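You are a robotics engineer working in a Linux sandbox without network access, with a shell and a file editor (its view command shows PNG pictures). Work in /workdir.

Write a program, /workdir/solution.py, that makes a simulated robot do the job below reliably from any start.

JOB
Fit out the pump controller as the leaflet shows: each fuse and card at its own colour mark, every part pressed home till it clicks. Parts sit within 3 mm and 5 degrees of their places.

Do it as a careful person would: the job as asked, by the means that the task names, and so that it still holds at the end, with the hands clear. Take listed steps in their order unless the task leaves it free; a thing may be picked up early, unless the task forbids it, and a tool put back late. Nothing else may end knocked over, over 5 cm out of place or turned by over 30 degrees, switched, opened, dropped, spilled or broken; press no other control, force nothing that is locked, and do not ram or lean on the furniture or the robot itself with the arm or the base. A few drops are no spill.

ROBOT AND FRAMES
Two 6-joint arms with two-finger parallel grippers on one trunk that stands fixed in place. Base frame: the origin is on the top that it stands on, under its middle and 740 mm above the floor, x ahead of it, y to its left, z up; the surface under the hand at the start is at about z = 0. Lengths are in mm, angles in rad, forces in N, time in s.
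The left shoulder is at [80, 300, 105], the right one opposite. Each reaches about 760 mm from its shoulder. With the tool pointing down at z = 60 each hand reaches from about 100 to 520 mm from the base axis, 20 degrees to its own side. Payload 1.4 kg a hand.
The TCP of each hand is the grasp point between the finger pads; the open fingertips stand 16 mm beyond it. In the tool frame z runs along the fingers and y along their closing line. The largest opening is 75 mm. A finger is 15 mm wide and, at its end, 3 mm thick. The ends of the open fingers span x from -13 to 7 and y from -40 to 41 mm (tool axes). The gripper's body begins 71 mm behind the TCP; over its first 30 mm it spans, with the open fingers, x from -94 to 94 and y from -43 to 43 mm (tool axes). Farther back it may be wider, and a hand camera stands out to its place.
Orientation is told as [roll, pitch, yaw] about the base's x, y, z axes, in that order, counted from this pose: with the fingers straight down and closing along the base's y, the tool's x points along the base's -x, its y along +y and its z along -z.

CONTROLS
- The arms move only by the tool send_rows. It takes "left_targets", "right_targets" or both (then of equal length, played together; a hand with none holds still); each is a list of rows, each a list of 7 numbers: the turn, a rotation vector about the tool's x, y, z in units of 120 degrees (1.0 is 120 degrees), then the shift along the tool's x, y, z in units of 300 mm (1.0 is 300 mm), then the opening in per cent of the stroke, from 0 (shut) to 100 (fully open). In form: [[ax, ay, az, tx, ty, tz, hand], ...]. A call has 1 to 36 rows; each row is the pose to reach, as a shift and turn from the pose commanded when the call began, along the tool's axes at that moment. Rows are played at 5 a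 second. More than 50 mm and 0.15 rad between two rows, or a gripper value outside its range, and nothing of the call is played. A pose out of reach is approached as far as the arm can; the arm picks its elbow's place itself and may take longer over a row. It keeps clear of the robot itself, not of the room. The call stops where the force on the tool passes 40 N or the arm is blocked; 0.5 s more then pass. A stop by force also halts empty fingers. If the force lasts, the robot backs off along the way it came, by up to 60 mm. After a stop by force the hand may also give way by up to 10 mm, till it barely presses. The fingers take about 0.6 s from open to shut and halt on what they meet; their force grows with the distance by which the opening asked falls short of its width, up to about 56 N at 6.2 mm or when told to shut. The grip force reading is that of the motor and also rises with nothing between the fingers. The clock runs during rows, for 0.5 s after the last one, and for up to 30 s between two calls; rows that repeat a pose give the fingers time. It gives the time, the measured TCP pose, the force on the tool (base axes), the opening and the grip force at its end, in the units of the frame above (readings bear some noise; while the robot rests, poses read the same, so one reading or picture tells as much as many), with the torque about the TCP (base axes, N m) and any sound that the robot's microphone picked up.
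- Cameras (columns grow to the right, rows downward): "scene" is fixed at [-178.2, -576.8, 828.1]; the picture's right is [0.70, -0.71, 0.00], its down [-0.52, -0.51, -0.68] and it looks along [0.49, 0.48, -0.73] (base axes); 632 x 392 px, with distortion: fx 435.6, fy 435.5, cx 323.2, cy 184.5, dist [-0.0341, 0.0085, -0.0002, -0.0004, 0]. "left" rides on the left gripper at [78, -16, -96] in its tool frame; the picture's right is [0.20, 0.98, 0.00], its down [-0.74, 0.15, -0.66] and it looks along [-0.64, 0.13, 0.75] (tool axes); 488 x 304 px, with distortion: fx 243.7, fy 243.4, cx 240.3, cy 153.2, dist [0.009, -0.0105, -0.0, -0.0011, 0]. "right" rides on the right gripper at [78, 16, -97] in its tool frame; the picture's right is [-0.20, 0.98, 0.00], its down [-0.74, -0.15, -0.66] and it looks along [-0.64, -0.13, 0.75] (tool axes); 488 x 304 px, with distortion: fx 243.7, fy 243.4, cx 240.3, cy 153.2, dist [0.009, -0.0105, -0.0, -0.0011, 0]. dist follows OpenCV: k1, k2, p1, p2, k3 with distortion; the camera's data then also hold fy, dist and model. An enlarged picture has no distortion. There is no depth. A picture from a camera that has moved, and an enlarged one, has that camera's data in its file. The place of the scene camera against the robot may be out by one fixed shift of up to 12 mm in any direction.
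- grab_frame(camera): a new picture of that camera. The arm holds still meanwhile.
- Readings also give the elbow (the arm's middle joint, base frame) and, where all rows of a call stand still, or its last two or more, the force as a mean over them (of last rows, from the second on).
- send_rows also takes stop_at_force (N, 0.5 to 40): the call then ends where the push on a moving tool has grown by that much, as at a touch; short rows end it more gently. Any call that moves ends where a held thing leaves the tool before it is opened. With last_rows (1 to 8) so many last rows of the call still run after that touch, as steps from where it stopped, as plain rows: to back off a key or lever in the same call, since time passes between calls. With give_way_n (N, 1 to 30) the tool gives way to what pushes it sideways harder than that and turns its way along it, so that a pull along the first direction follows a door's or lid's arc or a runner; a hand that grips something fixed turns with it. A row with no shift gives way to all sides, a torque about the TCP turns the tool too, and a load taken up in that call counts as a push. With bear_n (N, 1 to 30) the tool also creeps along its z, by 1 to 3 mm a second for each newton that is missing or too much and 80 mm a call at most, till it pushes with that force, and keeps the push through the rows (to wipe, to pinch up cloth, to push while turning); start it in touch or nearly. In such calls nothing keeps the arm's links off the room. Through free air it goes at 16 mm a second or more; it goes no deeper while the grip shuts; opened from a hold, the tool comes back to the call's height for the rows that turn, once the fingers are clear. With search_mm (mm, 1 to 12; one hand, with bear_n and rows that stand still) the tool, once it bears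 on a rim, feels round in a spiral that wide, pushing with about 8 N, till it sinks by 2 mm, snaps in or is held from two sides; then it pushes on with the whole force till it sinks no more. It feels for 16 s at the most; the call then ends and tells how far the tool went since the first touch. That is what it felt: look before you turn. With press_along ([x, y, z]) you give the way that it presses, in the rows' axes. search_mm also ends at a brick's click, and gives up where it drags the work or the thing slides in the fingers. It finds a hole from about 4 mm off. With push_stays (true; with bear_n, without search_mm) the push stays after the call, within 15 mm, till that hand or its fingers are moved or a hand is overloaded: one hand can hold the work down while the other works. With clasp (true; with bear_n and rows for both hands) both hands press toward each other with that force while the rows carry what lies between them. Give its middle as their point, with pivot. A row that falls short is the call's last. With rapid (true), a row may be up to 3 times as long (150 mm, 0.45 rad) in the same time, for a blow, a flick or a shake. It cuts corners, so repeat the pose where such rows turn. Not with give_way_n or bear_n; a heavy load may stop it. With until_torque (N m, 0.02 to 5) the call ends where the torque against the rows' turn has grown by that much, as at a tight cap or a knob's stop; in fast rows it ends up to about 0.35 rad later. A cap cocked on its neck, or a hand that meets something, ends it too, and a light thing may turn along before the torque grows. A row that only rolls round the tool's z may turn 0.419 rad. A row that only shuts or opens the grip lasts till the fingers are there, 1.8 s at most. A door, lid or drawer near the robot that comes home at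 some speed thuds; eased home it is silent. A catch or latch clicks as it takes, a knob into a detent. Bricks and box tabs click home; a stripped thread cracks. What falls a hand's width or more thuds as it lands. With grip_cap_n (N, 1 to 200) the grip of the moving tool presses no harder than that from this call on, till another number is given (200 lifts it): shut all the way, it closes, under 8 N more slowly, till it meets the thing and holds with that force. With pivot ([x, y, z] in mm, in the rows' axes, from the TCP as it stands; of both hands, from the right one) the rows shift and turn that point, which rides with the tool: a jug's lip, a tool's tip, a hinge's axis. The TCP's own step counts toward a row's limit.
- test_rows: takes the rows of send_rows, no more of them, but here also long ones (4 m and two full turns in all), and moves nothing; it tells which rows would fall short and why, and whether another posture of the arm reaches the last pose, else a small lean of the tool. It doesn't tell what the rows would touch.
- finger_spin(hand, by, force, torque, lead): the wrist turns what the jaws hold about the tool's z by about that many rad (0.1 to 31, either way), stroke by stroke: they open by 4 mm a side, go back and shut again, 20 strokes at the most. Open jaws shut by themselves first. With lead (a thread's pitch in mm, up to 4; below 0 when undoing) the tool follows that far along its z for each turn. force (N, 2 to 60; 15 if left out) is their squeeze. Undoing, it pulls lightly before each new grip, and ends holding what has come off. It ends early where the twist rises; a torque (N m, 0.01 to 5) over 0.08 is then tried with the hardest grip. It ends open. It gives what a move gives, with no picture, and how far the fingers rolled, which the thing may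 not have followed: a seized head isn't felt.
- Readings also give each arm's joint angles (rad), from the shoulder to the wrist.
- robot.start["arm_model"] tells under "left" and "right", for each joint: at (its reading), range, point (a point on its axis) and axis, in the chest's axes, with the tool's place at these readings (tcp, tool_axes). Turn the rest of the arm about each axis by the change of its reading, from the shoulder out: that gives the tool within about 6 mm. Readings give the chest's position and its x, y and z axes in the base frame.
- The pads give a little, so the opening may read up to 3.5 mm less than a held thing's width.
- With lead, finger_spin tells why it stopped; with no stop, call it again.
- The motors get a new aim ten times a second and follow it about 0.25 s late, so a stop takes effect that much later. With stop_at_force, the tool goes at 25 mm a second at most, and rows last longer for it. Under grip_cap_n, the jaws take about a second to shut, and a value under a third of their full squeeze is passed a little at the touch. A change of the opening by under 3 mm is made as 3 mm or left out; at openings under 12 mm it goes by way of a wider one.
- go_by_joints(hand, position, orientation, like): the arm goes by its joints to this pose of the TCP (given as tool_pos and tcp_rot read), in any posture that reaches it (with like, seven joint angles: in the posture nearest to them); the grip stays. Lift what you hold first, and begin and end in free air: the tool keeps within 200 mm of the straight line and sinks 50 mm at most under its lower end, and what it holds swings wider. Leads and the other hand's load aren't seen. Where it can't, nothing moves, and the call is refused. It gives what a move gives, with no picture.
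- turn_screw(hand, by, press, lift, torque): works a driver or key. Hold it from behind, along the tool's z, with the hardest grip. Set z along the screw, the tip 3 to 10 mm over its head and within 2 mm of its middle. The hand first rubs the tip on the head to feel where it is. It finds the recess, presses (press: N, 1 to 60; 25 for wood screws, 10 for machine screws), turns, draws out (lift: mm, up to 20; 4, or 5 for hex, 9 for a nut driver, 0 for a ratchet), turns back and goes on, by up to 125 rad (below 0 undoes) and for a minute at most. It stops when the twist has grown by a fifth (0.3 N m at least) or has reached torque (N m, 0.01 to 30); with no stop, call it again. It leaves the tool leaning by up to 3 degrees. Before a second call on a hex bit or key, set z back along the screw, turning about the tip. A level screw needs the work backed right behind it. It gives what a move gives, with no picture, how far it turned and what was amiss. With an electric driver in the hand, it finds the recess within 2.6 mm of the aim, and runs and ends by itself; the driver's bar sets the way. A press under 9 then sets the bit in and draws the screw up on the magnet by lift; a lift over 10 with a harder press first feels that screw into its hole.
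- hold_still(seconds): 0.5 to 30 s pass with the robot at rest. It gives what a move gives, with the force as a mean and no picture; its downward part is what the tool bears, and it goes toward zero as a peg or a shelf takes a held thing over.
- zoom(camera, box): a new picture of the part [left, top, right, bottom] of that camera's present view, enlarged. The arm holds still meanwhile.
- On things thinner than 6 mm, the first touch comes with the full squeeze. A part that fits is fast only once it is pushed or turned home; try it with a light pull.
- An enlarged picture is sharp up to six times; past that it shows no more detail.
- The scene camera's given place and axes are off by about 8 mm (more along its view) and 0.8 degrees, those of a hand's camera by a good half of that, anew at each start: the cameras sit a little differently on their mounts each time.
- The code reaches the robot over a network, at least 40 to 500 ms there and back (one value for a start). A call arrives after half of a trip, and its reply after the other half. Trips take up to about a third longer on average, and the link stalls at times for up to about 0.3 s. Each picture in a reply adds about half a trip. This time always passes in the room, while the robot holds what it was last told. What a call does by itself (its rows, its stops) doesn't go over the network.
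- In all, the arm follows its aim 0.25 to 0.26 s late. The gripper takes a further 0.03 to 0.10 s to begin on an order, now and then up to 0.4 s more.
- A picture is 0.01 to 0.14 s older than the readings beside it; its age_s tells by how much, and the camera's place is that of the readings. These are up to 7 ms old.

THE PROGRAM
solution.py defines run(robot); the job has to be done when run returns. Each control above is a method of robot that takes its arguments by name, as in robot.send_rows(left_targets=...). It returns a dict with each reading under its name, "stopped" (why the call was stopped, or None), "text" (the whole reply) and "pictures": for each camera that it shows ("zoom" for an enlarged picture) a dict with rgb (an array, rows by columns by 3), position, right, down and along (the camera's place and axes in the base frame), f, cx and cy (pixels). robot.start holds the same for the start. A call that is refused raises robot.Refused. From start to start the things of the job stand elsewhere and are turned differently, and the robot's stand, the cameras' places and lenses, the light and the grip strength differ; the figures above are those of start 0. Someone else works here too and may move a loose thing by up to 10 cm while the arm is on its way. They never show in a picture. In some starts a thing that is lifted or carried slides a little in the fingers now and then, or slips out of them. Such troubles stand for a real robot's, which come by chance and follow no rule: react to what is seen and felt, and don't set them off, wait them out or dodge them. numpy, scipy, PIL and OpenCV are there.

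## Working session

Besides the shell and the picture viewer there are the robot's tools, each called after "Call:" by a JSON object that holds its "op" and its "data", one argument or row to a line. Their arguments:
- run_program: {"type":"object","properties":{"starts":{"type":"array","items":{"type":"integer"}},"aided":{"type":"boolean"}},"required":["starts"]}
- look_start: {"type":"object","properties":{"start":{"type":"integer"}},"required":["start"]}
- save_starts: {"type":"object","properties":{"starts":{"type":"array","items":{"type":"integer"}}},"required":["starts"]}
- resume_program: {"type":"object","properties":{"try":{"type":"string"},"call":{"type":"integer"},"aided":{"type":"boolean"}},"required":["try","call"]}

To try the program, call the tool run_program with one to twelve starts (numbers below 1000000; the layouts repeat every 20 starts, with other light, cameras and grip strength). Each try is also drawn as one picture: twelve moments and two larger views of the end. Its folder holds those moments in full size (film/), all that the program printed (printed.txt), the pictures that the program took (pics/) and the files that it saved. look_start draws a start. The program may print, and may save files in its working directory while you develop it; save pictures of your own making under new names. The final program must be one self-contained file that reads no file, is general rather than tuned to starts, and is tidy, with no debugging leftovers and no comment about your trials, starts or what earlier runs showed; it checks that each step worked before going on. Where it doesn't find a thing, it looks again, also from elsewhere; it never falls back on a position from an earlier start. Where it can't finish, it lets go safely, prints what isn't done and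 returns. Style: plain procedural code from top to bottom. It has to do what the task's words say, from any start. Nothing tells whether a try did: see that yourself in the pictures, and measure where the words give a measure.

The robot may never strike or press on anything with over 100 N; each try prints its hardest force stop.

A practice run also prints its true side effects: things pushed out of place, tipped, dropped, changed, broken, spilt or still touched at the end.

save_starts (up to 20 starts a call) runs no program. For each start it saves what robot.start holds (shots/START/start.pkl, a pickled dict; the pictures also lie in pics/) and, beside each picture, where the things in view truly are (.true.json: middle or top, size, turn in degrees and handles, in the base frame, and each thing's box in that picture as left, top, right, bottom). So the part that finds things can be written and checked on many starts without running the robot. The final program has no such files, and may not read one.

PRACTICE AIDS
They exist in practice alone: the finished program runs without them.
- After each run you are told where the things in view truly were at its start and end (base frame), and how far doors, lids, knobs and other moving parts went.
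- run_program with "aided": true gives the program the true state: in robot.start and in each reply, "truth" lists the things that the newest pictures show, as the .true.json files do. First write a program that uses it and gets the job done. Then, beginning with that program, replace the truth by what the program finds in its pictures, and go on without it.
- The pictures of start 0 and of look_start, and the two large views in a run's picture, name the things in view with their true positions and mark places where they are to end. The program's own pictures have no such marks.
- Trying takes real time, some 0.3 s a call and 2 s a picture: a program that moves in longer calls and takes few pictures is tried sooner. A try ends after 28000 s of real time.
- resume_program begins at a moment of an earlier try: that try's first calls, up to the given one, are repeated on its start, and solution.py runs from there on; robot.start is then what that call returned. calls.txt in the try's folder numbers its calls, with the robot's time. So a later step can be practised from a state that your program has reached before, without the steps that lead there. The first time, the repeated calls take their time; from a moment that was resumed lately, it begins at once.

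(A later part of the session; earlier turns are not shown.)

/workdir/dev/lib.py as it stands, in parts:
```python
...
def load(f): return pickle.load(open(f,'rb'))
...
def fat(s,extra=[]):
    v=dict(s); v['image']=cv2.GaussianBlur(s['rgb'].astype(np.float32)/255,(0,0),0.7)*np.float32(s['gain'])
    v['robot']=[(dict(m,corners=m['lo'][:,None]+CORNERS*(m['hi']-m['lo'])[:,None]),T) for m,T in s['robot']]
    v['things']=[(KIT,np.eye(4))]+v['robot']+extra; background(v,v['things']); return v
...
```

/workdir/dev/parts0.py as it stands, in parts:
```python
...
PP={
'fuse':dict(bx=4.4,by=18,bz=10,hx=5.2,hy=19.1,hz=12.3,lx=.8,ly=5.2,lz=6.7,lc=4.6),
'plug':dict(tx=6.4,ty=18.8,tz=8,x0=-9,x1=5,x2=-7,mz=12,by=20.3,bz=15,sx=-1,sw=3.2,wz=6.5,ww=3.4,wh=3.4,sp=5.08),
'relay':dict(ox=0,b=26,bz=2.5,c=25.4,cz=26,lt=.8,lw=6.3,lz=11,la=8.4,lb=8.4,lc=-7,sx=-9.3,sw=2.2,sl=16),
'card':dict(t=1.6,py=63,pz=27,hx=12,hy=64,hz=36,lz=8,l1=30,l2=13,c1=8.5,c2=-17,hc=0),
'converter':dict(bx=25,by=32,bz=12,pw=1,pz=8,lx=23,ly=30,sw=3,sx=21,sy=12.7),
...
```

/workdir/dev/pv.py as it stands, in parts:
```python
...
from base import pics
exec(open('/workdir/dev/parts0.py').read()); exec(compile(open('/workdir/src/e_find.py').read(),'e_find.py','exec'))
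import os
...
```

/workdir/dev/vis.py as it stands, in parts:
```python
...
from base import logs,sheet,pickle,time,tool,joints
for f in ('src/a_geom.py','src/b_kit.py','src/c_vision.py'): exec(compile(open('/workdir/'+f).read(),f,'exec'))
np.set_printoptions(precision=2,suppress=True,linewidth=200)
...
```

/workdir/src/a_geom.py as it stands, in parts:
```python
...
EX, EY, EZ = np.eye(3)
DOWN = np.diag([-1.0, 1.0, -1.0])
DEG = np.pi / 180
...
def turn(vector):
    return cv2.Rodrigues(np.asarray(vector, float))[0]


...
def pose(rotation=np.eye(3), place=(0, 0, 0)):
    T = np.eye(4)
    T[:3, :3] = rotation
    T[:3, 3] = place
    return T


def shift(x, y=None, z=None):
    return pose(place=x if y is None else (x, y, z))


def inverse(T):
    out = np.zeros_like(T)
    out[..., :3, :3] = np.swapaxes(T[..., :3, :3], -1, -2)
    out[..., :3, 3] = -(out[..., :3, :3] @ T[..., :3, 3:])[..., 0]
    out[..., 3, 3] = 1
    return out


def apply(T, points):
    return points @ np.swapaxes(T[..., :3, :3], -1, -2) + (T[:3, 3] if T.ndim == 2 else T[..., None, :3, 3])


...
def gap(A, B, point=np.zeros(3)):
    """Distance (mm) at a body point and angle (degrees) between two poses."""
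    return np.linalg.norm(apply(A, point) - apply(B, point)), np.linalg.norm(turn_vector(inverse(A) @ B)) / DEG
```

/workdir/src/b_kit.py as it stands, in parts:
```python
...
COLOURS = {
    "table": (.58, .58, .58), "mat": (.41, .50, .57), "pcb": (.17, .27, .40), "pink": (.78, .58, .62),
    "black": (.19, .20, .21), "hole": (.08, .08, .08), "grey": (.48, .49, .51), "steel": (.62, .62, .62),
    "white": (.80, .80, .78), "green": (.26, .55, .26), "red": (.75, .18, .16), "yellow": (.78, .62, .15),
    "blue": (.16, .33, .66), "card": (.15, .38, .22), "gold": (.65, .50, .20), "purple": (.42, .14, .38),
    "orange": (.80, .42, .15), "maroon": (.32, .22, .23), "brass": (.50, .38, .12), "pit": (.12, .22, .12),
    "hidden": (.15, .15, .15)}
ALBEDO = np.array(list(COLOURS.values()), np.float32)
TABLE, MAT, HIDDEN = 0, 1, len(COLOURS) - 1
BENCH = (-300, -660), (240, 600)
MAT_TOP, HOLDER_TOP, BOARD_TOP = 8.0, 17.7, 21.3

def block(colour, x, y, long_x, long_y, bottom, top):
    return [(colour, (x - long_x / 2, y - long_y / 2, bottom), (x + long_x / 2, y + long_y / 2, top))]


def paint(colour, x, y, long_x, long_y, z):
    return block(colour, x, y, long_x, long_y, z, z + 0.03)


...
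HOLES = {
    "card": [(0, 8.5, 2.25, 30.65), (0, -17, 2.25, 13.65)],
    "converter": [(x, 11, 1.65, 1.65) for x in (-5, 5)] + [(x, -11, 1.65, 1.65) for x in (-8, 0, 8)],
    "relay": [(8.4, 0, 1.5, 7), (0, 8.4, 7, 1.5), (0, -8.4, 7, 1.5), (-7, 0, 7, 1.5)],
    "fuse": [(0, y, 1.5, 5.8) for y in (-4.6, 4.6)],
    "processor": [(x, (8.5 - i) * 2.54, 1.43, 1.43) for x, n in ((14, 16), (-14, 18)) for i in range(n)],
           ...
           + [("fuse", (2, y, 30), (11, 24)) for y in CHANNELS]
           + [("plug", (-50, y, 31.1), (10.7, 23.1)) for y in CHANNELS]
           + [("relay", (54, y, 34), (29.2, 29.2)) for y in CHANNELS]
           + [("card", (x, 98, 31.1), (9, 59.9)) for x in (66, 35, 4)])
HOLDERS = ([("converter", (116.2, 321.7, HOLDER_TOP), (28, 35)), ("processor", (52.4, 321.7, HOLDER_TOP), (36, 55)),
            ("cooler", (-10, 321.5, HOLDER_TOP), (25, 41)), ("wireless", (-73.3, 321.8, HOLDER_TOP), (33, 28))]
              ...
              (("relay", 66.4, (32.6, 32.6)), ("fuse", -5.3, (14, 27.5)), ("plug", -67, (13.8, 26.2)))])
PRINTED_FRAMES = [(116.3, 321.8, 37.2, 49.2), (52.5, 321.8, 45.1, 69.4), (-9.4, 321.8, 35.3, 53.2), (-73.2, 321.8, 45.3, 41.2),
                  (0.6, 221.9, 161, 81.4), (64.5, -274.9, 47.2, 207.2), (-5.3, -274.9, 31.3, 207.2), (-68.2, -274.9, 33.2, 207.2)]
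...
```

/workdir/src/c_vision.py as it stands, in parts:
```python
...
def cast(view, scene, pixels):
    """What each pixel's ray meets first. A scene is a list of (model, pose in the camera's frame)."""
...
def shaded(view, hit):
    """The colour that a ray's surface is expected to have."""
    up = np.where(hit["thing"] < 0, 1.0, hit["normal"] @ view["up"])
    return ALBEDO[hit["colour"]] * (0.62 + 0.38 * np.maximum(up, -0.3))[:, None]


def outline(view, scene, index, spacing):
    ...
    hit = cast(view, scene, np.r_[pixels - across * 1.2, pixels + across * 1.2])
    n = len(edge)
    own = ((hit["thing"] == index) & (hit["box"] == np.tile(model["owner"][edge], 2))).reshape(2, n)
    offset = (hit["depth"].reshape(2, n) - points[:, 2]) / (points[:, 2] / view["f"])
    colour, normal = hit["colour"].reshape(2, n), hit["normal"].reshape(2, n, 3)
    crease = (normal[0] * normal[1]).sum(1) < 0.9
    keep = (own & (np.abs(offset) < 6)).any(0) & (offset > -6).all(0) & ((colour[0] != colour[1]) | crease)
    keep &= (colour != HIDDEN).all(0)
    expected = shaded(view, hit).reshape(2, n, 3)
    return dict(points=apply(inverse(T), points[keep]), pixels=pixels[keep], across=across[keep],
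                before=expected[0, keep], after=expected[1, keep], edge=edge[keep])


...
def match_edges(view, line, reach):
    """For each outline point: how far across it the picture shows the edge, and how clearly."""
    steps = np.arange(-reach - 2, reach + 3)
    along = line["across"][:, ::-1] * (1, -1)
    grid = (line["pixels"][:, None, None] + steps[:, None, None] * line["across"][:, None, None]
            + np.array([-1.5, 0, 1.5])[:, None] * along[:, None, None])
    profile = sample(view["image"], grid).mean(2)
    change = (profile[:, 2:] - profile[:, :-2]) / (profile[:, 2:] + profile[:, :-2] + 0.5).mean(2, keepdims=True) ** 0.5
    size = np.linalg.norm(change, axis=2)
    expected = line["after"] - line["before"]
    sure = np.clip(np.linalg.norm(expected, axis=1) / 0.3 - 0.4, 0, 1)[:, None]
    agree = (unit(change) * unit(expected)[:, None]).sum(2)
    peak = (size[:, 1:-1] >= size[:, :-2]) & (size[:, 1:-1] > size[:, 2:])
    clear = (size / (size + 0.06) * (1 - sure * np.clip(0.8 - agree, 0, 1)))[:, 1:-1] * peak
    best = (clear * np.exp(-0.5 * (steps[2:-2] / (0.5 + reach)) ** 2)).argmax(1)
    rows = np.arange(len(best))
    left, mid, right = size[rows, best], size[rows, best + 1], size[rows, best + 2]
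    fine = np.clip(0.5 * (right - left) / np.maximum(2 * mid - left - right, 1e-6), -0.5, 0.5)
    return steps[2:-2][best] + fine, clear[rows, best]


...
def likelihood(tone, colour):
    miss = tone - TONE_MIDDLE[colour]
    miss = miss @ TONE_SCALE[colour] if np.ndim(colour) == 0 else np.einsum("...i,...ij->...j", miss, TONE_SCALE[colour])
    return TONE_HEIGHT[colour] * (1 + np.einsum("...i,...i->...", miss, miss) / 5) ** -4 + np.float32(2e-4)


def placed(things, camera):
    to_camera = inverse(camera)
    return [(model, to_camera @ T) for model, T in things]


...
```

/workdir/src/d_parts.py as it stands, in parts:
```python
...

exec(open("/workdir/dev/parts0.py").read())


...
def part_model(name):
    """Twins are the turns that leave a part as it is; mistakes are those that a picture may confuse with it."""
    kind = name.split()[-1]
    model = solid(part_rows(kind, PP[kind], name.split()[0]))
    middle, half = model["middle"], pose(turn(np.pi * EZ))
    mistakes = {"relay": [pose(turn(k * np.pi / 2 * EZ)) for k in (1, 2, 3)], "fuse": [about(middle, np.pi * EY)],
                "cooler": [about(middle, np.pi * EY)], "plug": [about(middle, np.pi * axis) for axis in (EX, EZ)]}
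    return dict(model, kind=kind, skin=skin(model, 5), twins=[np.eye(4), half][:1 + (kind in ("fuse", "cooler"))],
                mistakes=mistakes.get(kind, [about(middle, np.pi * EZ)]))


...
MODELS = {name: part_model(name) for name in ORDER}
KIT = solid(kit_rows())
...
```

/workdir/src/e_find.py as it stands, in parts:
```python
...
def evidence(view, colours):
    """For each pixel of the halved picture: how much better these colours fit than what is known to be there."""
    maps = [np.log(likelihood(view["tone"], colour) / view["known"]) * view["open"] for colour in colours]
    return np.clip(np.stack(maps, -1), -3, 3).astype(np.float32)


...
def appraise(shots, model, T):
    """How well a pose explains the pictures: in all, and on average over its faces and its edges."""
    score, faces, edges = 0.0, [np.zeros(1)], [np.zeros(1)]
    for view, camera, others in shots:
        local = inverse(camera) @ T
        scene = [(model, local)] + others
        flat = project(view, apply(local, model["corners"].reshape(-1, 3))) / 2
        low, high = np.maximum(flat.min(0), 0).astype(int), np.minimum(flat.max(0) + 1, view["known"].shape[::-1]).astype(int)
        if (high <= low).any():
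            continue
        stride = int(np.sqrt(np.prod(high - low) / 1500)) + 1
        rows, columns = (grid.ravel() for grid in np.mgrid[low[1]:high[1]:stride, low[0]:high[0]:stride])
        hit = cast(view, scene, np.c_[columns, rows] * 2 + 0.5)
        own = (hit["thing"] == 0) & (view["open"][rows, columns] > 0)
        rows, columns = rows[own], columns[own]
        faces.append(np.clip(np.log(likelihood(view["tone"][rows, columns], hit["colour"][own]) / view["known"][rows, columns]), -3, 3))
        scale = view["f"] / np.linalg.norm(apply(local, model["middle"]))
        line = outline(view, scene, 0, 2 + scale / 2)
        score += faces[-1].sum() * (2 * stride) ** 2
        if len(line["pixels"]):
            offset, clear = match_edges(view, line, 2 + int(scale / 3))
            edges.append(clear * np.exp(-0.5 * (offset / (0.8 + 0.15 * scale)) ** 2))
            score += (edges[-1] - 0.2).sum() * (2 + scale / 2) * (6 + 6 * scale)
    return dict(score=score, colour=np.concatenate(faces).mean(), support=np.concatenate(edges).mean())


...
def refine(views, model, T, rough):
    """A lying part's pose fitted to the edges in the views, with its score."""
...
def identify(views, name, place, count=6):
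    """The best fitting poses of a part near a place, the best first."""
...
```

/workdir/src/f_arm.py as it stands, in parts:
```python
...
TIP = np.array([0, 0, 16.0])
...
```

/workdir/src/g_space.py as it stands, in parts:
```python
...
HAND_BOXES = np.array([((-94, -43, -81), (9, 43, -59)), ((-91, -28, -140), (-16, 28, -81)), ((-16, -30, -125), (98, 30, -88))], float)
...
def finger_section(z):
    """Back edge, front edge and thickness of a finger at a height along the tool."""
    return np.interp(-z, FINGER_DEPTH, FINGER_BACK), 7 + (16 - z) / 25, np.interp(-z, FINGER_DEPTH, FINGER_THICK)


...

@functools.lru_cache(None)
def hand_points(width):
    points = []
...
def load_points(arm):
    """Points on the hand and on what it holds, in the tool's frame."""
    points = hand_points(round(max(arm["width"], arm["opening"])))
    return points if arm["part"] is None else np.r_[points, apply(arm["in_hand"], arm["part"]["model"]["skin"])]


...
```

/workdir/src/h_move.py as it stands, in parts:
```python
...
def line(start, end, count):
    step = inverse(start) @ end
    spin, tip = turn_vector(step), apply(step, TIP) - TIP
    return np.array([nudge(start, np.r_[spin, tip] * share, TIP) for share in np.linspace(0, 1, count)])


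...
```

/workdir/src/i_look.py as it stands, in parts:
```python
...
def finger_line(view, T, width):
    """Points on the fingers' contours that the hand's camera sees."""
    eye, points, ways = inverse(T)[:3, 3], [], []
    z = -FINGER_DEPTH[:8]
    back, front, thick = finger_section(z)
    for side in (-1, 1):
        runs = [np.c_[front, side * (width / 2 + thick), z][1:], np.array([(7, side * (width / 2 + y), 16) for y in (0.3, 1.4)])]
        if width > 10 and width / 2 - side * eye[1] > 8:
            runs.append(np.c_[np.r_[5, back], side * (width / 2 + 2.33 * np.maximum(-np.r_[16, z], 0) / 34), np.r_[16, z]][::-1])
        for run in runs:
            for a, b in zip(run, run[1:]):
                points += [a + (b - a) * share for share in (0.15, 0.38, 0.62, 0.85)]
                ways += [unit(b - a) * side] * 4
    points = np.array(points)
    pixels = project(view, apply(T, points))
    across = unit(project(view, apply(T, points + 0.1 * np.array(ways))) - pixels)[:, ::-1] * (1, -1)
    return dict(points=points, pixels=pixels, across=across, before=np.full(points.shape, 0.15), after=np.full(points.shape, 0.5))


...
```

View /workdir/v/a.png

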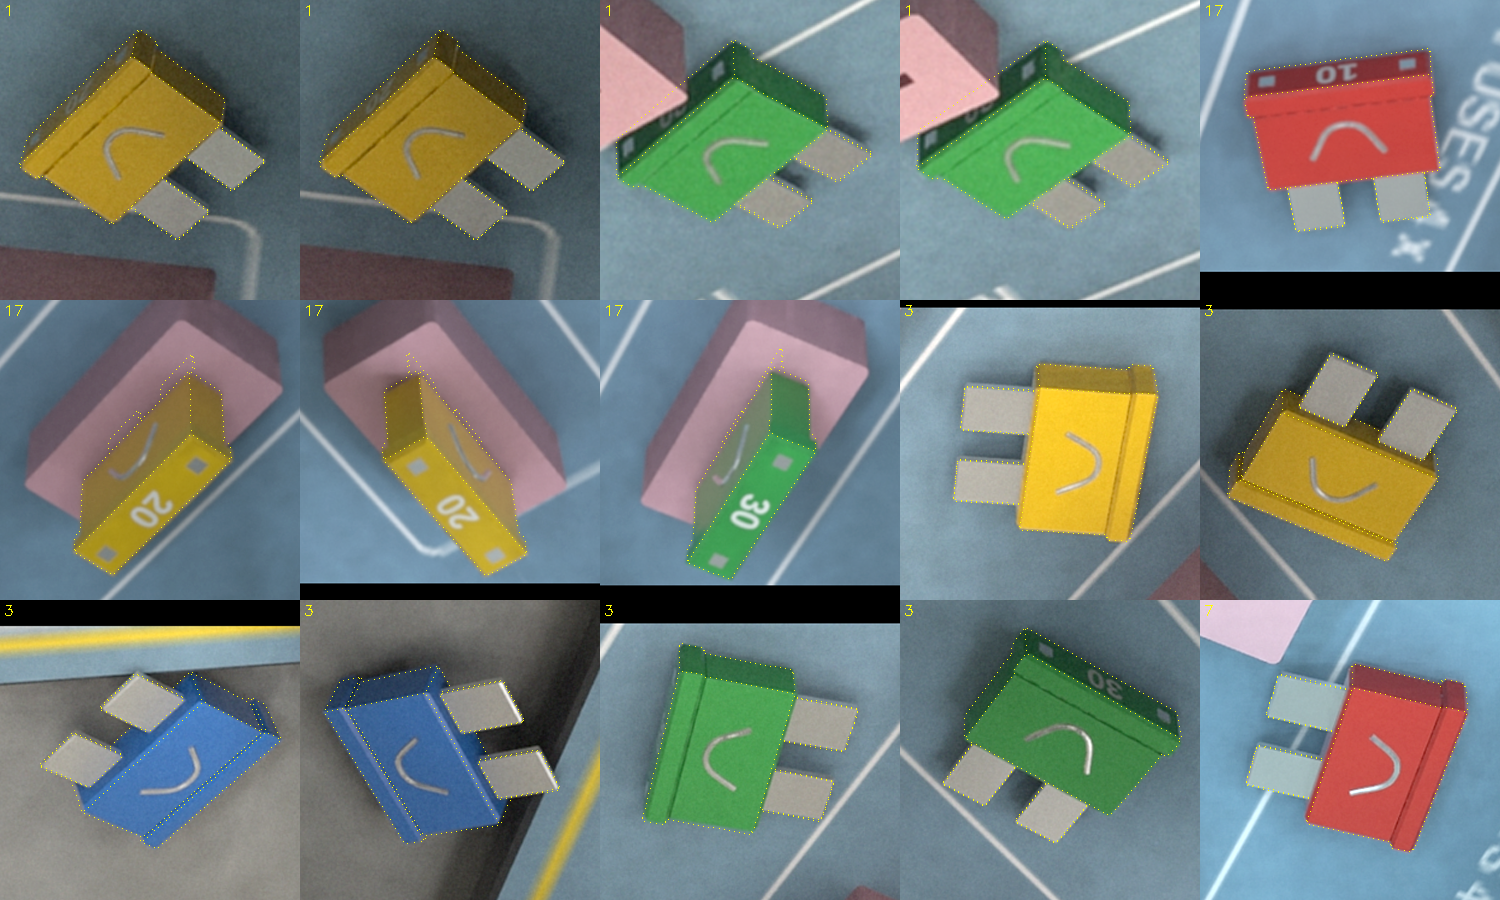

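```bash
cd /workdir && python - <<'EOF'
import re
s=open('src/b_kit.py').read()
s=s.replace('''"pit": (.12, .22, .12),
    "hidden": (.15, .15, .15)}''','''"pit": (.12, .22, .12),
    "metal": (.62, .62, .62), "print": (.22, .23, .24), "hidden": (.15, .15, .15)}''')
s=s.replace('''TABLE, MAT, HIDDEN = 0, 1, len(COLOURS) - 1
''','''TABLE, MAT, HIDDEN = 0, 1, len(COLOURS) - 1
FICKLE = np.isin(list(COLOURS), ("metal", "gold", "print"))
''')
s=s.replace("MAT_TOP, HOLDER_TOP, BOARD_TOP = 8.0, 17.7, 21.3","MAT_TOP, BOARD_TOP = 8.0, 21.3")
a=s.index('HOLDERS = ('); b=s.index('PRINTED_FRAMES')
s=s[:a]+'''HOLDERS = ([("converter", (116.5, 321.9, 17), (28.1, 35.1)), ("processor", (52.6, 321.9, 17), (36.1, 55.1)),
            ("cooler", (-9.3, 321.9, 15), (25.1, 41.1)), ("wireless", (-73.2, 321.9, 17), (33.1, 28.1))]
           + [("card", (x, 221.9, 17.9), (12.2, 63.2)) for x in (66.7, 0.8, -65.1)]
           + [(kind, (x, y, top), size) for y in (-191.8, -247.8, -303.8, -357.8) for kind, x, top, size in
              (("relay", 64.7, 20.9, (32.2, 32.2)), ("fuse", -5.2, 16.9, (14.1, 27.1)), ("plug", -67.1, 17.9, (13.8, 26.1)))])
'''+s[b:]
s=s.replace('("plug", (-50, y, 31.1), (10.7, 23.1))','("plug", (-50, y, 31.1), (10.9, 23.1))').replace('("relay", (54, y, 34), (29.2, 29.2))','("relay", (54, y, 34.1), (29.3, 29.3))').replace('(9, 59.9)','(9, 59.7)')
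open('src/b_kit.py','w').write(s)

s=open('src/d_parts.py').read()
s=s.replace('''exec(open("/workdir/dev/parts0.py").read())
''','''CHIP = 0, -1.6, 22, 38


def pins(kind, colour, length, top=0):
    return [block(colour, x, y, long_x - 0.65, long_y - 0.65, -length, top)[0] for x, y, long_x, long_y in HOLES[kind]]


def part_rows(kind, own):
    if kind == "fuse":
        return block(own, 0, 0, 4.3, 18.2, 0, 9.4) + block(own, 0, 0, 5.05, 19, 9.4, 11.9) + pins(kind, "metal", 7.1)
    if kind == "plug":
        rows = block("green", 0, 0, 6.35, 18.8, -7.9, 0) + block("green", -1.9, 0, 13.9, 20.3, 0, 12.5) + block("green", -1.2, 0, 12.5, 20.3, 12.5, 15)
        for y in np.arange(-1.5, 2) * 5.08:
            rows += paint("pit", -1.1, y, 3.2, 3.2, 15) + block("pit", -8.86, y, 0.03, 3.4, 4.8, 8.2)
        return rows
    if kind == "relay":
        return (block("grey", 0, 0, 25.5, 25.5, 0, 3) + block("black", 0, 0, 25.3, 25.3, 3, 25.9) + pins(kind, "metal", 10.9)
                + paint("print", 0.5, 0, 19, 19, 25.9) + paint("orange", -11, 0, 1.9, 16.8, 25.9))
    if kind == "card":
        return block("card", 0, 0, 1.6, 64, 0, 26.9) + block(own, 0, 0, 10.9, 63.6, 26.9, 35.8) + pins(kind, "gold", 7.8)
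    if kind == "converter":
        return (block("metal", 0, 0, 24.8, 31.8, 0.4, 12) + block("white", 0, 0, 22.9, 29.9, 12, 12.9)
                + paint("blue", 0, 12.9, 21, 2.8, 12.9) + pins(kind, "gold", 7, 0.4))
    if kind == "wireless":
        return block("purple", 0, 0, 34, 25, 2, 3.7) + block("metal", -3.05, 0, 19.8, 14.8, 3.7, 8.9) + pins(kind, "gold", 7, 2)
    if kind == "processor":
        rows = block("card", 0, 0, 34, 55.8, 2, 3.7) + block("black", *CHIP, 3.7, 10.9) + block("metal", 0, 24.2, 7.2, 7.7, 3.7, 6.2)
        for _, y, long_x, long_y in HOLES["cooler"]:
            rows += paint("hole", 0, CHIP[1] + y, long_x, long_y, 10.9)
        return rows + paint("metal", *CHIP[:2], 17.2, 17.2, 10.9) + pins(kind, "gold", 7, 2)
    fins = [block("brass", 0, y, 21.9, 1.55, 2.85, 14.8)[0] for y in np.linspace(-18.25, 18.25, 9)]
    return block("brass", 0, 0, 21.9, 38, 0, 2.85) + fins + pins(kind, "black", 6)
''')
s=s.replace('part_rows(kind, PP[kind], name.split()[0])','part_rows(kind, name.split()[0])')
open('src/d_parts.py','w').write(s)

s=open('src/c_vision.py').read()
s=s.replace('''    expected = shaded(view, hit).reshape(2, n, 3)
    return dict(points=apply(inverse(T), points[keep]), pixels=pixels[keep], across=across[keep],
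                before=expected[0, keep], after=expected[1, keep], edge=edge[keep])''','''    expected = np.diff(shaded(view, hit).reshape(2, n, 3), axis=0)[0] * ~FICKLE[colour].any(0)[:, None]
    return dict(points=apply(inverse(T), points[keep]), pixels=pixels[keep], across=across[keep], change=expected[keep])''')
s=s.replace('''    expected = line["after"] - line["before"]
''','''    expected = line["change"]
''')
s=s.replace('''def placed(things, camera):''','''def odds(tone, known, colour):
    """How much better pixels fit a colour than what is known to be there; mirroring or printed faces may look like anything."""
    return np.clip(np.log(likelihood(tone, colour) / known), np.where(FICKLE[colour], -0.3, -3), 3)


def placed(things, camera):''')
open('src/c_vision.py','w').write(s)
s=open('src/e_find.py').read()
s=s.replace('''    maps = [np.log(likelihood(view["tone"], colour) / view["known"]) * view["open"] for colour in colours]
    return np.clip(np.stack(maps, -1), -3, 3).astype(np.float32)''','''    return np.stack([odds(view["tone"], view["known"], colour) * view["open"] for colour in colours], -1).astype(np.float32)''')
s=s.replace('''np.clip(np.log(likelihood(view["tone"][rows, columns], hit["colour"][own]) / view["known"][rows, columns]), -3, 3))''','''odds(view["tone"][rows, columns], view["known"][rows, columns], hit["colour"][own]))''')
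open('src/e_find.py','w').write(s)
s=open('src/i_look.py').read()
s=s.replace('before=np.full(points.shape, 0.15), after=np.full(points.shape, 0.5))','change=np.full(points.shape, 0.35))')
open('src/i_look.py','w').write(s)
EOF
cd dev && cat > t.py <<'EOF'
exec(open("lib.py").read())
idx=list(COLOURS).index
import collections
R=collections.defaultdict(list); items=[]
def fix(v):
    v=dict(v); v['robot']=[(dict(m,colour=m['colour']*0+HIDDEN),T) for m,T in v['robot']]; return v
for g in load('groups.pkl'):
    m=MODELS[g['name']]; views=[fat(fix(v)) for v in g['vs']]; fits=[identify([v],g['name'],g['P'])[0] for v in views]
    fx=[v for v in views if v['fixed']] or views
    b=max([refine(fx,m,f['T'],False) for f in fits],key=lambda f:f['score']); b=refine(fx,m,b['T'],False)
    print(g['s'],g['name'],'%.2f %.2f clr %.1f'%(b['colour'],b['support'],b['clearance']),apply(b['T'],m['middle'])-g['P'],' | '.join('%.1f %.0f'%min(gap(f['T']@t,b['T'],m['middle']) for t in m['twins']) +' (%.1f %.2f)'%(f['colour'],f['support']) for f in fits))
EOF
python t.py
```

```text
2 wireless 1.65 0.56 clr 0.4 [-0.16 -0.16  0.24] 0.8 1 (2.1 0.53) | 1.2 1 (1.2 0.59) | 0.8 1 (1.9 0.56) | 1.0 0 (1.7 0.58)
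2 cooler 2.56 0.64 clr -0.4 [-0.12  0.94 -0.99] 1.2 1 (1.7 0.64) | 0.7 0 (1.8 0.70) | 3.3 2 (2.4 0.42) | 0.0 1 (2.5 0.64)
2 processor 2.29 0.55 clr -5.5 [-1.19 -0.23  0.4 ] 0.3 1 (2.2 0.58) | 2.4 1 (2.4 0.54) | 1.8 0 (2.3 0.56) | 1.1 1 (2.4 0.57)
2 converter 1.33 0.37 clr -0.2 [-0.35 -0.68 -0.53] 0.9 2 (2.5 0.64) | 2.9 3 (0.8 0.56) | 3.2 3 (1.9 0.51) | 1.8 2 (1.5 0.51)
2 relay 2.61 0.55 clr -0.6 [-0.71 -0.35 -0.71] 1.2 1 (2.4 0.63) | 1.3 1 (2.7 0.66) | 2.4 1 (2.8 0.62)
2 plug 2.83 0.51 clr -0.6 [ 0.39  0.46 -0.63] 1.0 2 (2.8 0.56) | 1.7 0 (2.9 0.62) | 0.7 1 (2.9 0.59)
2 relay 2.71 0.54 clr 0.0 [ 0.01 -0.29 -0.32] 0.1 0 (2.7 0.68) | 2.5 1 (2.8 0.65) | 1.2 1 (2.7 0.46)
2 plug 2.86 0.52 clr -0.1 [ 0.25 -0.08 -0.29] 0.9 2 (2.8 0.43) | 1.1 0 (2.9 0.60) | 0.2 0 (2.8 0.52)
4 converter 1.87 0.55 clr 0.4 [-0.28 -0.26  0.45] 1.0 2 (2.5 0.63) | 5.3 179 (0.9 0.46) | 0.4 0 (1.7 0.56) | 1.1 2 (2.5 0.54)
4 cooler 2.33 0.46 clr -0.4 [-1.98  0.04 -0.98] 4.1 17 (2.4 0.47) | 0.3 1 (2.7 0.70) | 0.8 9 (2.4 0.39) | 1.9 1 (2.1 0.67)
4 wireless 1.83 0.50 clr 0.6 [-0.12 -0.06  0.43] 1.1 1 (1.9 0.47) | 0.9 0 (2.0 0.57) | 3.2 1 (1.5 0.49) | 3.2 1 (1.9 0.51)
4 processor 2.44 0.55 clr -0.0 [-0.44 -0.12 -0.08] 0.5 2 (2.4 0.52) | 0.5 1 (2.4 0.59) | 1.9 1 (2.5 0.60) | 3.6 12 (2.0 0.47)
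4 plug 2.90 0.49 clr 0.2 [-0.06  0.08  0.07] 4.1 8 (2.5 0.56) | 1.3 0 (3.0 0.56)
4 relay 2.42 0.52 clr -0.1 [-0.47  0.32 -0.04] 1.0 2 (2.6 0.75) | 0.8 90 (2.2 0.51) | 3.1 1 (2.7 0.67)
4 relay 2.67 0.63 clr -0.3 [-0.62 -0.05 -0.47] 1.0 1 (2.7 0.75) | 0.8 1 (2.8 0.69) | 1.7 3 (2.4 0.60)
4 plug 2.74 0.52 clr 0.4 [-0.09  0.09  0.28] 1.1 10 (2.2 0.49) | 0.2 1 (2.9 0.58) | 0.4 0 (2.9 0.54)
8 wireless 1.40 0.60 clr 0.6 [-0.12 -0.51  0.85] 0.4 1 (1.7 0.61) | 0.4 0 (1.1 0.55) | 0.7 2 (1.1 0.60) | 21.5 82 (-0.2 0.31)
8 cooler 2.08 0.63 clr -5.6 [-0.39 -0.29 -0.06] 0.4 1 (2.1 0.65) | 0.5 0 (1.8 0.81) | 0.6 1 (1.8 0.58) | 0.1 1 (2.5 0.57)
8 converter 1.57 0.44 clr -1.5 [-0.79 -0.96 -1.61] 0.4 3 (2.6 0.72) | 5.3 5 (1.7 0.47) | 4.0 4 (2.0 0.57) | 5.8 8 (1.8 0.45)
8 processor 2.19 0.56 clr 0.3 [-0.73  0.37  0.4 ] 0.3 1 (1.9 0.50) | 2.8 178 (2.0 0.46) | 0.3 0 (2.2 0.61) | 3.2 3 (2.0 0.47)
8 relay 2.75 0.62 clr -0.1 [-0.37 -0.06 -0.36] 0.9 1 (2.8 0.77) | 0.9 1 (2.8 0.63) | 0.4 1 (2.8 0.75)
8 plug 2.67 0.52 clr 0.1 [-0.    0.27 -0.06] 2.0 8 (2.6 0.50) | 0.8 1 (2.6 0.58) | 0.8 0 (2.7 0.64)
8 relay 2.68 0.69 clr -0.4 [ 0.09 -1.18 -0.71] 0.5 1 (2.6 0.77) | 0.5 1 (2.8 0.64) | 0.5 0 (2.8 0.71)
8 plug 2.43 0.46 clr 2.7 [ 0.72 -2.4   2.68] 4.0 5 (2.8 0.16) | 0.5 0 (2.9 0.56)
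12 cooler 2.32 0.60 clr -0.7 [-0.04 -0.55 -0.41] 0.5 1 (1.7 0.69) | 0.3 2 (2.7 0.68) | 1.3 3 (2.6 0.57) | 30.8 106 (0.0 0.00)
12 wireless 1.65 0.57 clr 0.3 [-0.36 -0.22  0.15] 1.1 0 (2.1 0.65) | 2.1 1 (0.9 0.56) | 0.5 1 (2.1 0.59) | 1.7 1 (1.5 0.56)
12 processor 2.02 0.56 clr 0.6 [-0.4  -0.08 -0.22] 0.2 1 (1.8 0.55) | 0.5 4 (2.2 0.52) | 1.3 0 (2.1 0.55)
12 converter 2.20 0.54 clr 0.1 [-0.69 -0.25  0.01] 0.7 1 (2.6 0.65) | 4.1 2 (1.6 0.53) | 1.2 2 (2.7 0.52)
12 red card 2.63 0.62 clr 0.5 [ 0.41  0.11 -0.23] 0.4 0 (2.8 0.61) | 0.1 1 (2.7 0.67) | 0.4 1 (2.7 0.60) | 0.3 1 (1.8 0.62)
12 plug 2.89 0.43 clr -1.2 [ 0.19 -0.39 -0.9 ] 1.6 2 (2.9 0.45) | 2.9 4 (2.8 0.55) | 11.1 99 (0.0 0.00)
12 relay 2.67 0.60 clr -0.0 [-0.69 -0.08 -0.2 ] 1.6 1 (2.7 0.75) | 0.5 0 (2.8 0.67) | 0.2 2 (2.6 0.53)
12 relay 2.51 0.52 clr -2.1 [ 0.69 -0.16 -1.17] 2.4 5 (2.2 0.76) | 2.1 3 (2.7 0.64) | 0.6 3 (2.8 0.52)
12 plug 2.86 0.44 clr -0.1 [ 0.14 -0.56 -0.14] 2.2 10 (2.6 0.29) | 1.3 1 (2.9 0.58) | 0.7 1 (2.9 0.61)
```

```bash
cd /workdir && python - <<'EOF'
s=open('src/g_space.py').read()
a=s.index('@functools.lru_cache(None)\ndef hand_points'); b=s.index('@functools.lru_cache(None)\ndef hand_mask')
s=s[:a]+'''def hand_skin():
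    """Points on the shut hand, and the way that each goes as it opens."""
    points = []
    for z, count in ((16, 4), (12, 3), (7, 3), (1, 4), (-7, 3), (-16, 4), (-28, 4), (-40, 4), (-51, 4)):
        back, front, thick = finger_section(z)
        points += [(x, side * y, z, side) for x in np.linspace(back, front, count) for y in (0, thick) for side in (-1, 1)]
    for (low, high), counts in zip(HAND_BOXES, ((4, 3, 2), (2, 2, 2), (3, 2, 2))):
        points += [point + (0,) for point in itertools.product(*map(np.linspace, low, high, counts))]
    points = np.array(points, np.float32)
    return points[:, :3], points[:, 3:] * EY.astype(np.float32)


HAND_SKIN, HAND_SPREAD = hand_skin()


def hand_points(width):
    return HAND_SKIN + HAND_SPREAD * np.asarray(width, np.float32)[..., None, None] / 2


'''+s[b:]
s=s.replace('hand_points(round(max(arm["width"], arm["opening"])))','hand_points(max(arm["width"], arm["opening"]))')
open('src/g_space.py','w').write(s)
EOF
cat > src/j_grasp.py <<'EOF'
# ---------------------------------------------------------------- ways to hold a part
# A grasp is the tool's pose in the part's frame, with the width between the pads and a measure of how firm it is.

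def section(model, axis, step):
    """Points across a part, where it begins and ends there along an axis, and whether those faces may be gripped."""
    lo, hi = model["lo"][model["hard"]], model["hi"][model["hard"]]
    sturdy = (lo[:, 2] >= 0) | (model["kind"] == "plug")
    counts = np.where(np.arange(3) == axis, 1, np.round(model["size"] / step)).astype(int)
    ticks = [middle + ((np.arange(n) + 0.5) / n - 0.5) * size for middle, size, n in zip(model["middle"], model["size"], counts)]
    points = np.stack(np.meshgrid(*ticks), -1).reshape(-1, 3) * (np.arange(3) != axis)
    inside = np.delete((points[:, None] > lo) & (points[:, None] < hi), axis, 2).all(2)
    begin, end = np.where(inside, lo[:, axis], 1e3), np.where(inside, hi[:, axis], -1e3)
    keep = inside.any(1)
    return points[keep], begin.min(1)[keep], end.max(1)[keep], (sturdy[begin.argmin(1)] & sturdy[end.argmax(1)])[keep]


@functools.lru_cache(None)
def grasps(name):
    model, found = MODELS[name], []
    step = max(0.8, model["size"].max() / 45)
    for axis in range(3):
        points, begin, end, sturdy = section(model, axis, step)
        for sign, angle in itertools.product((-1, 1), range(0, 360, 15)):
            closing = np.eye(3)[axis] * sign
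            ahead = turn(closing * angle * DEG) @ np.eye(3)[axis - 1]
            axes = np.array([np.cross(closing, ahead), closing, ahead]).T
            x, _, z = (points @ axes).T
            sideways = np.linspace(x.min() - 1, x.max() + 1, 9) - 1
            depths = z.min() - 16 + np.arange(3.4, min(np.ptp(z) + 5, 25), 0.7 if np.ptp(z) < 8 else 1.5)
            tools = np.array(list(itertools.product(sideways, [0], depths)))
            dx, dz = x - tools[:, :1], z - tools[:, 2:]
            back, front, _ = finger_section(dz)
            inside = np.minimum(np.minimum((dx - back) * 0.75, front - dx), 16 - dz)
            low = np.where(inside > -1.2, begin, 1e3).min(1, keepdims=True)
            high = np.where(inside > -1.2, end, -1e3).max(1, keepdims=True)
            touch = (inside > 0.7) & (dz > -3) & sturdy & (begin < low + 0.45) & (end > high - 0.45)
            area = touch.sum(1) * step ** 2
            for i in np.flatnonzero(area > 14):
                across = np.eye(3)[axis] * (low[i, 0] + high[i, 0]) / 2
                found.append((pose(axes, axes @ tools[i] + across), high[i, 0] - low[i, 0], area[i], points[touch[i]].mean(0) + across))
    T, width, area, contact = (np.array(column, np.float32) for column in zip(*found))
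    lever = np.linalg.norm(contact - model["middle"], axis=1) / np.linalg.norm(model["size"])
    return dict(T=T, width=width, contact=contact, firm=np.minimum(area / 70, 1) ** 0.5 * (1 - 0.4 * lever))


def some(table, chosen):
    return {key: column[chosen] for key, column in table.items()}


RELIEF_SPAN = 130
HAND_DISTANCE = np.linalg.norm(HAND_SKIN * (1, 0, 1) - TIP, axis=1)


def relief(things, place):
    """The heights round a place on a 1 mm grid, in layers that are widened by 0, 1, 2 ... mm."""
    far, side = 20000.0, 2 * RELIEF_SPAN + 1
    camera = pose(DOWN, (place[0], place[1], far))
    x, y = np.mgrid[-RELIEF_SPAN:RELIEF_SPAN + 1, -RELIEF_SPAN:RELIEF_SPAN + 1].reshape(2, -1)
    hits = [cast(dict(f=far, c=np.zeros(2)), placed(things, camera), chunk) for chunk in np.array_split(np.c_[-x, y] * 1.0, 12)]
    layers = [np.maximum(far - np.concatenate([hit["depth"] for hit in hits]), 0).reshape(side, side).astype(np.float32)]
    for radius in range(22):
        layers.append(cv2.dilate(layers[-1], cv2.getStructuringElement((cv2.MORPH_RECT, cv2.MORPH_CROSS)[radius % 3 > 0], (3, 3))))
    return dict(layers=np.array(layers), corner=np.asarray(place[:2]) - RELIEF_SPAN)


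def elbow_room(heights, tools, shut, wide):
    """For tool poses: by how many mm (up to 5) the hand may stray sideways as it comes in and shuts; -1 if it collides."""
    room = np.full(len(tools), 5)
    extra = np.clip((HAND_DISTANCE - 15) * 0.17, 0, 17).astype(int)
    lift = 0.2 + 0.07 * np.maximum(HAND_DISTANCE - 8, 0)
    for width, back in ((wide, 0), (shut, 0), ((shut + wide) / 2, 0), (wide, 9), (wide, 22)):
        live = np.flatnonzero(room >= 0)
        points = apply(tools[live], hand_points(width[live]) - back * EZ)
        i, j = np.moveaxis(np.clip(points[..., :2] - heights["corner"] + 0.5, 0, 2 * RELIEF_SPAN).astype(int), -1, 0)
        above = points[..., 2] - lift
        free = sum((above > heights["layers"][extra + radius, i, j]).all(1).astype(int) for radius in range(6))
        room[live] = np.minimum(room[live], free - 1)
    return room
EOF
cd dev && cat > t.py <<'EOF'
exec(open("lib.py").read())
for n in ('red fuse','plug','relay','red card','converter','wireless','processor','cooler'):
    t=time.time(); g=grasps(n); ax=np.abs(g['T'][:,:3,1]).argmax(1)
    print(n,len(g['T']),'%.1fs'%(time.time()-t),[(a,round(float(w),1),int(((ax==a)&(g['width']==w)).sum()),round(float(g['firm'][(ax==a)&(g['width']==w)].max()),2)) for a in range(3) for w in np.unique(g['width'][ax==a])])
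t=time.time(); h=relief([(KIT,np.eye(4))],np.array([2,-14,0.])); print(time.time()-t)
g=grasps('red fuse'); g=some(g,g['T'][:,2,2]<-.7); t=time.time()
r=elbow_room(h,shift(2,-14,30)@g['T'],g['width'],g['width']+5); print(time.time()-t,len(r),np.bincount(r+1))
print(load('groups.pkl')[0]['vs'][0]['rgb'].shape)
EOF
python t.py
```

```text
red fuse 8446 0.3s [(0, 4.3, 658, 1.0), (0, 5.1, 4080, 0.99), (1, 18.2, 536, 0.72), (1, 19.0, 3172, 0.86)]
plug 13445 0.5s [(0, 6.3, 314, 0.9), (0, 13.9, 4254, 1.0), (1, 18.8, 150, 0.69), (1, 20.3, 4635, 1.0), (2, 15.0, 16, 0.59), (2, 22.9, 4076, 0.99)]
relay 9043 0.7s [(0, 25.3, 1936, 0.94), (0, 25.5, 2182, 1.0), (1, 25.3, 1923, 0.94), (1, 25.5, 2126, 1.0), (2, 25.9, 876, 0.9)]
red card 6926 0.4s [(0, 1.6, 1564, 0.96), (0, 10.9, 1782, 0.92), (1, 63.6, 498, 0.91), (1, 64.0, 2874, 1.0), (2, 8.9, 40, 0.68), (2, 35.8, 168, 0.46)]
converter 9986 0.5s [(0, 24.8, 4526, 1.0), (1, 31.8, 4776, 1.0), (2, 12.5, 684, 0.94)]
wireless 6307 0.4s [(0, 19.8, 50, 0.68), (0, 34.0, 2878, 0.74), (1, 14.8, 57, 0.8), (1, 25.0, 2915, 0.8), (2, 1.7, 382, 0.88), (2, 6.9, 25, 0.78)]
processor 5189 0.3s [(0, 22.0, 246, 0.96), (0, 34.0, 1933, 0.71), (1, 38.0, 152, 0.91), (1, 55.8, 88, 0.46), (1, 56.0, 1906, 0.72), (2, 1.7, 478, 0.85), (2, 4.2, 116, 0.7), (2, 8.9, 270, 0.92)]
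cooler 10646 0.4s [(0, 21.9, 4064, 1.0), (1, 38.0, 10, 0.51), (1, 38.0, 5372, 1.0), (2, 14.8, 1200, 0.97)]
0.046833038330078125
0.10952615737915039 2978 [2061   14   12   15    6    2  868]
(308, 488, 3)
```

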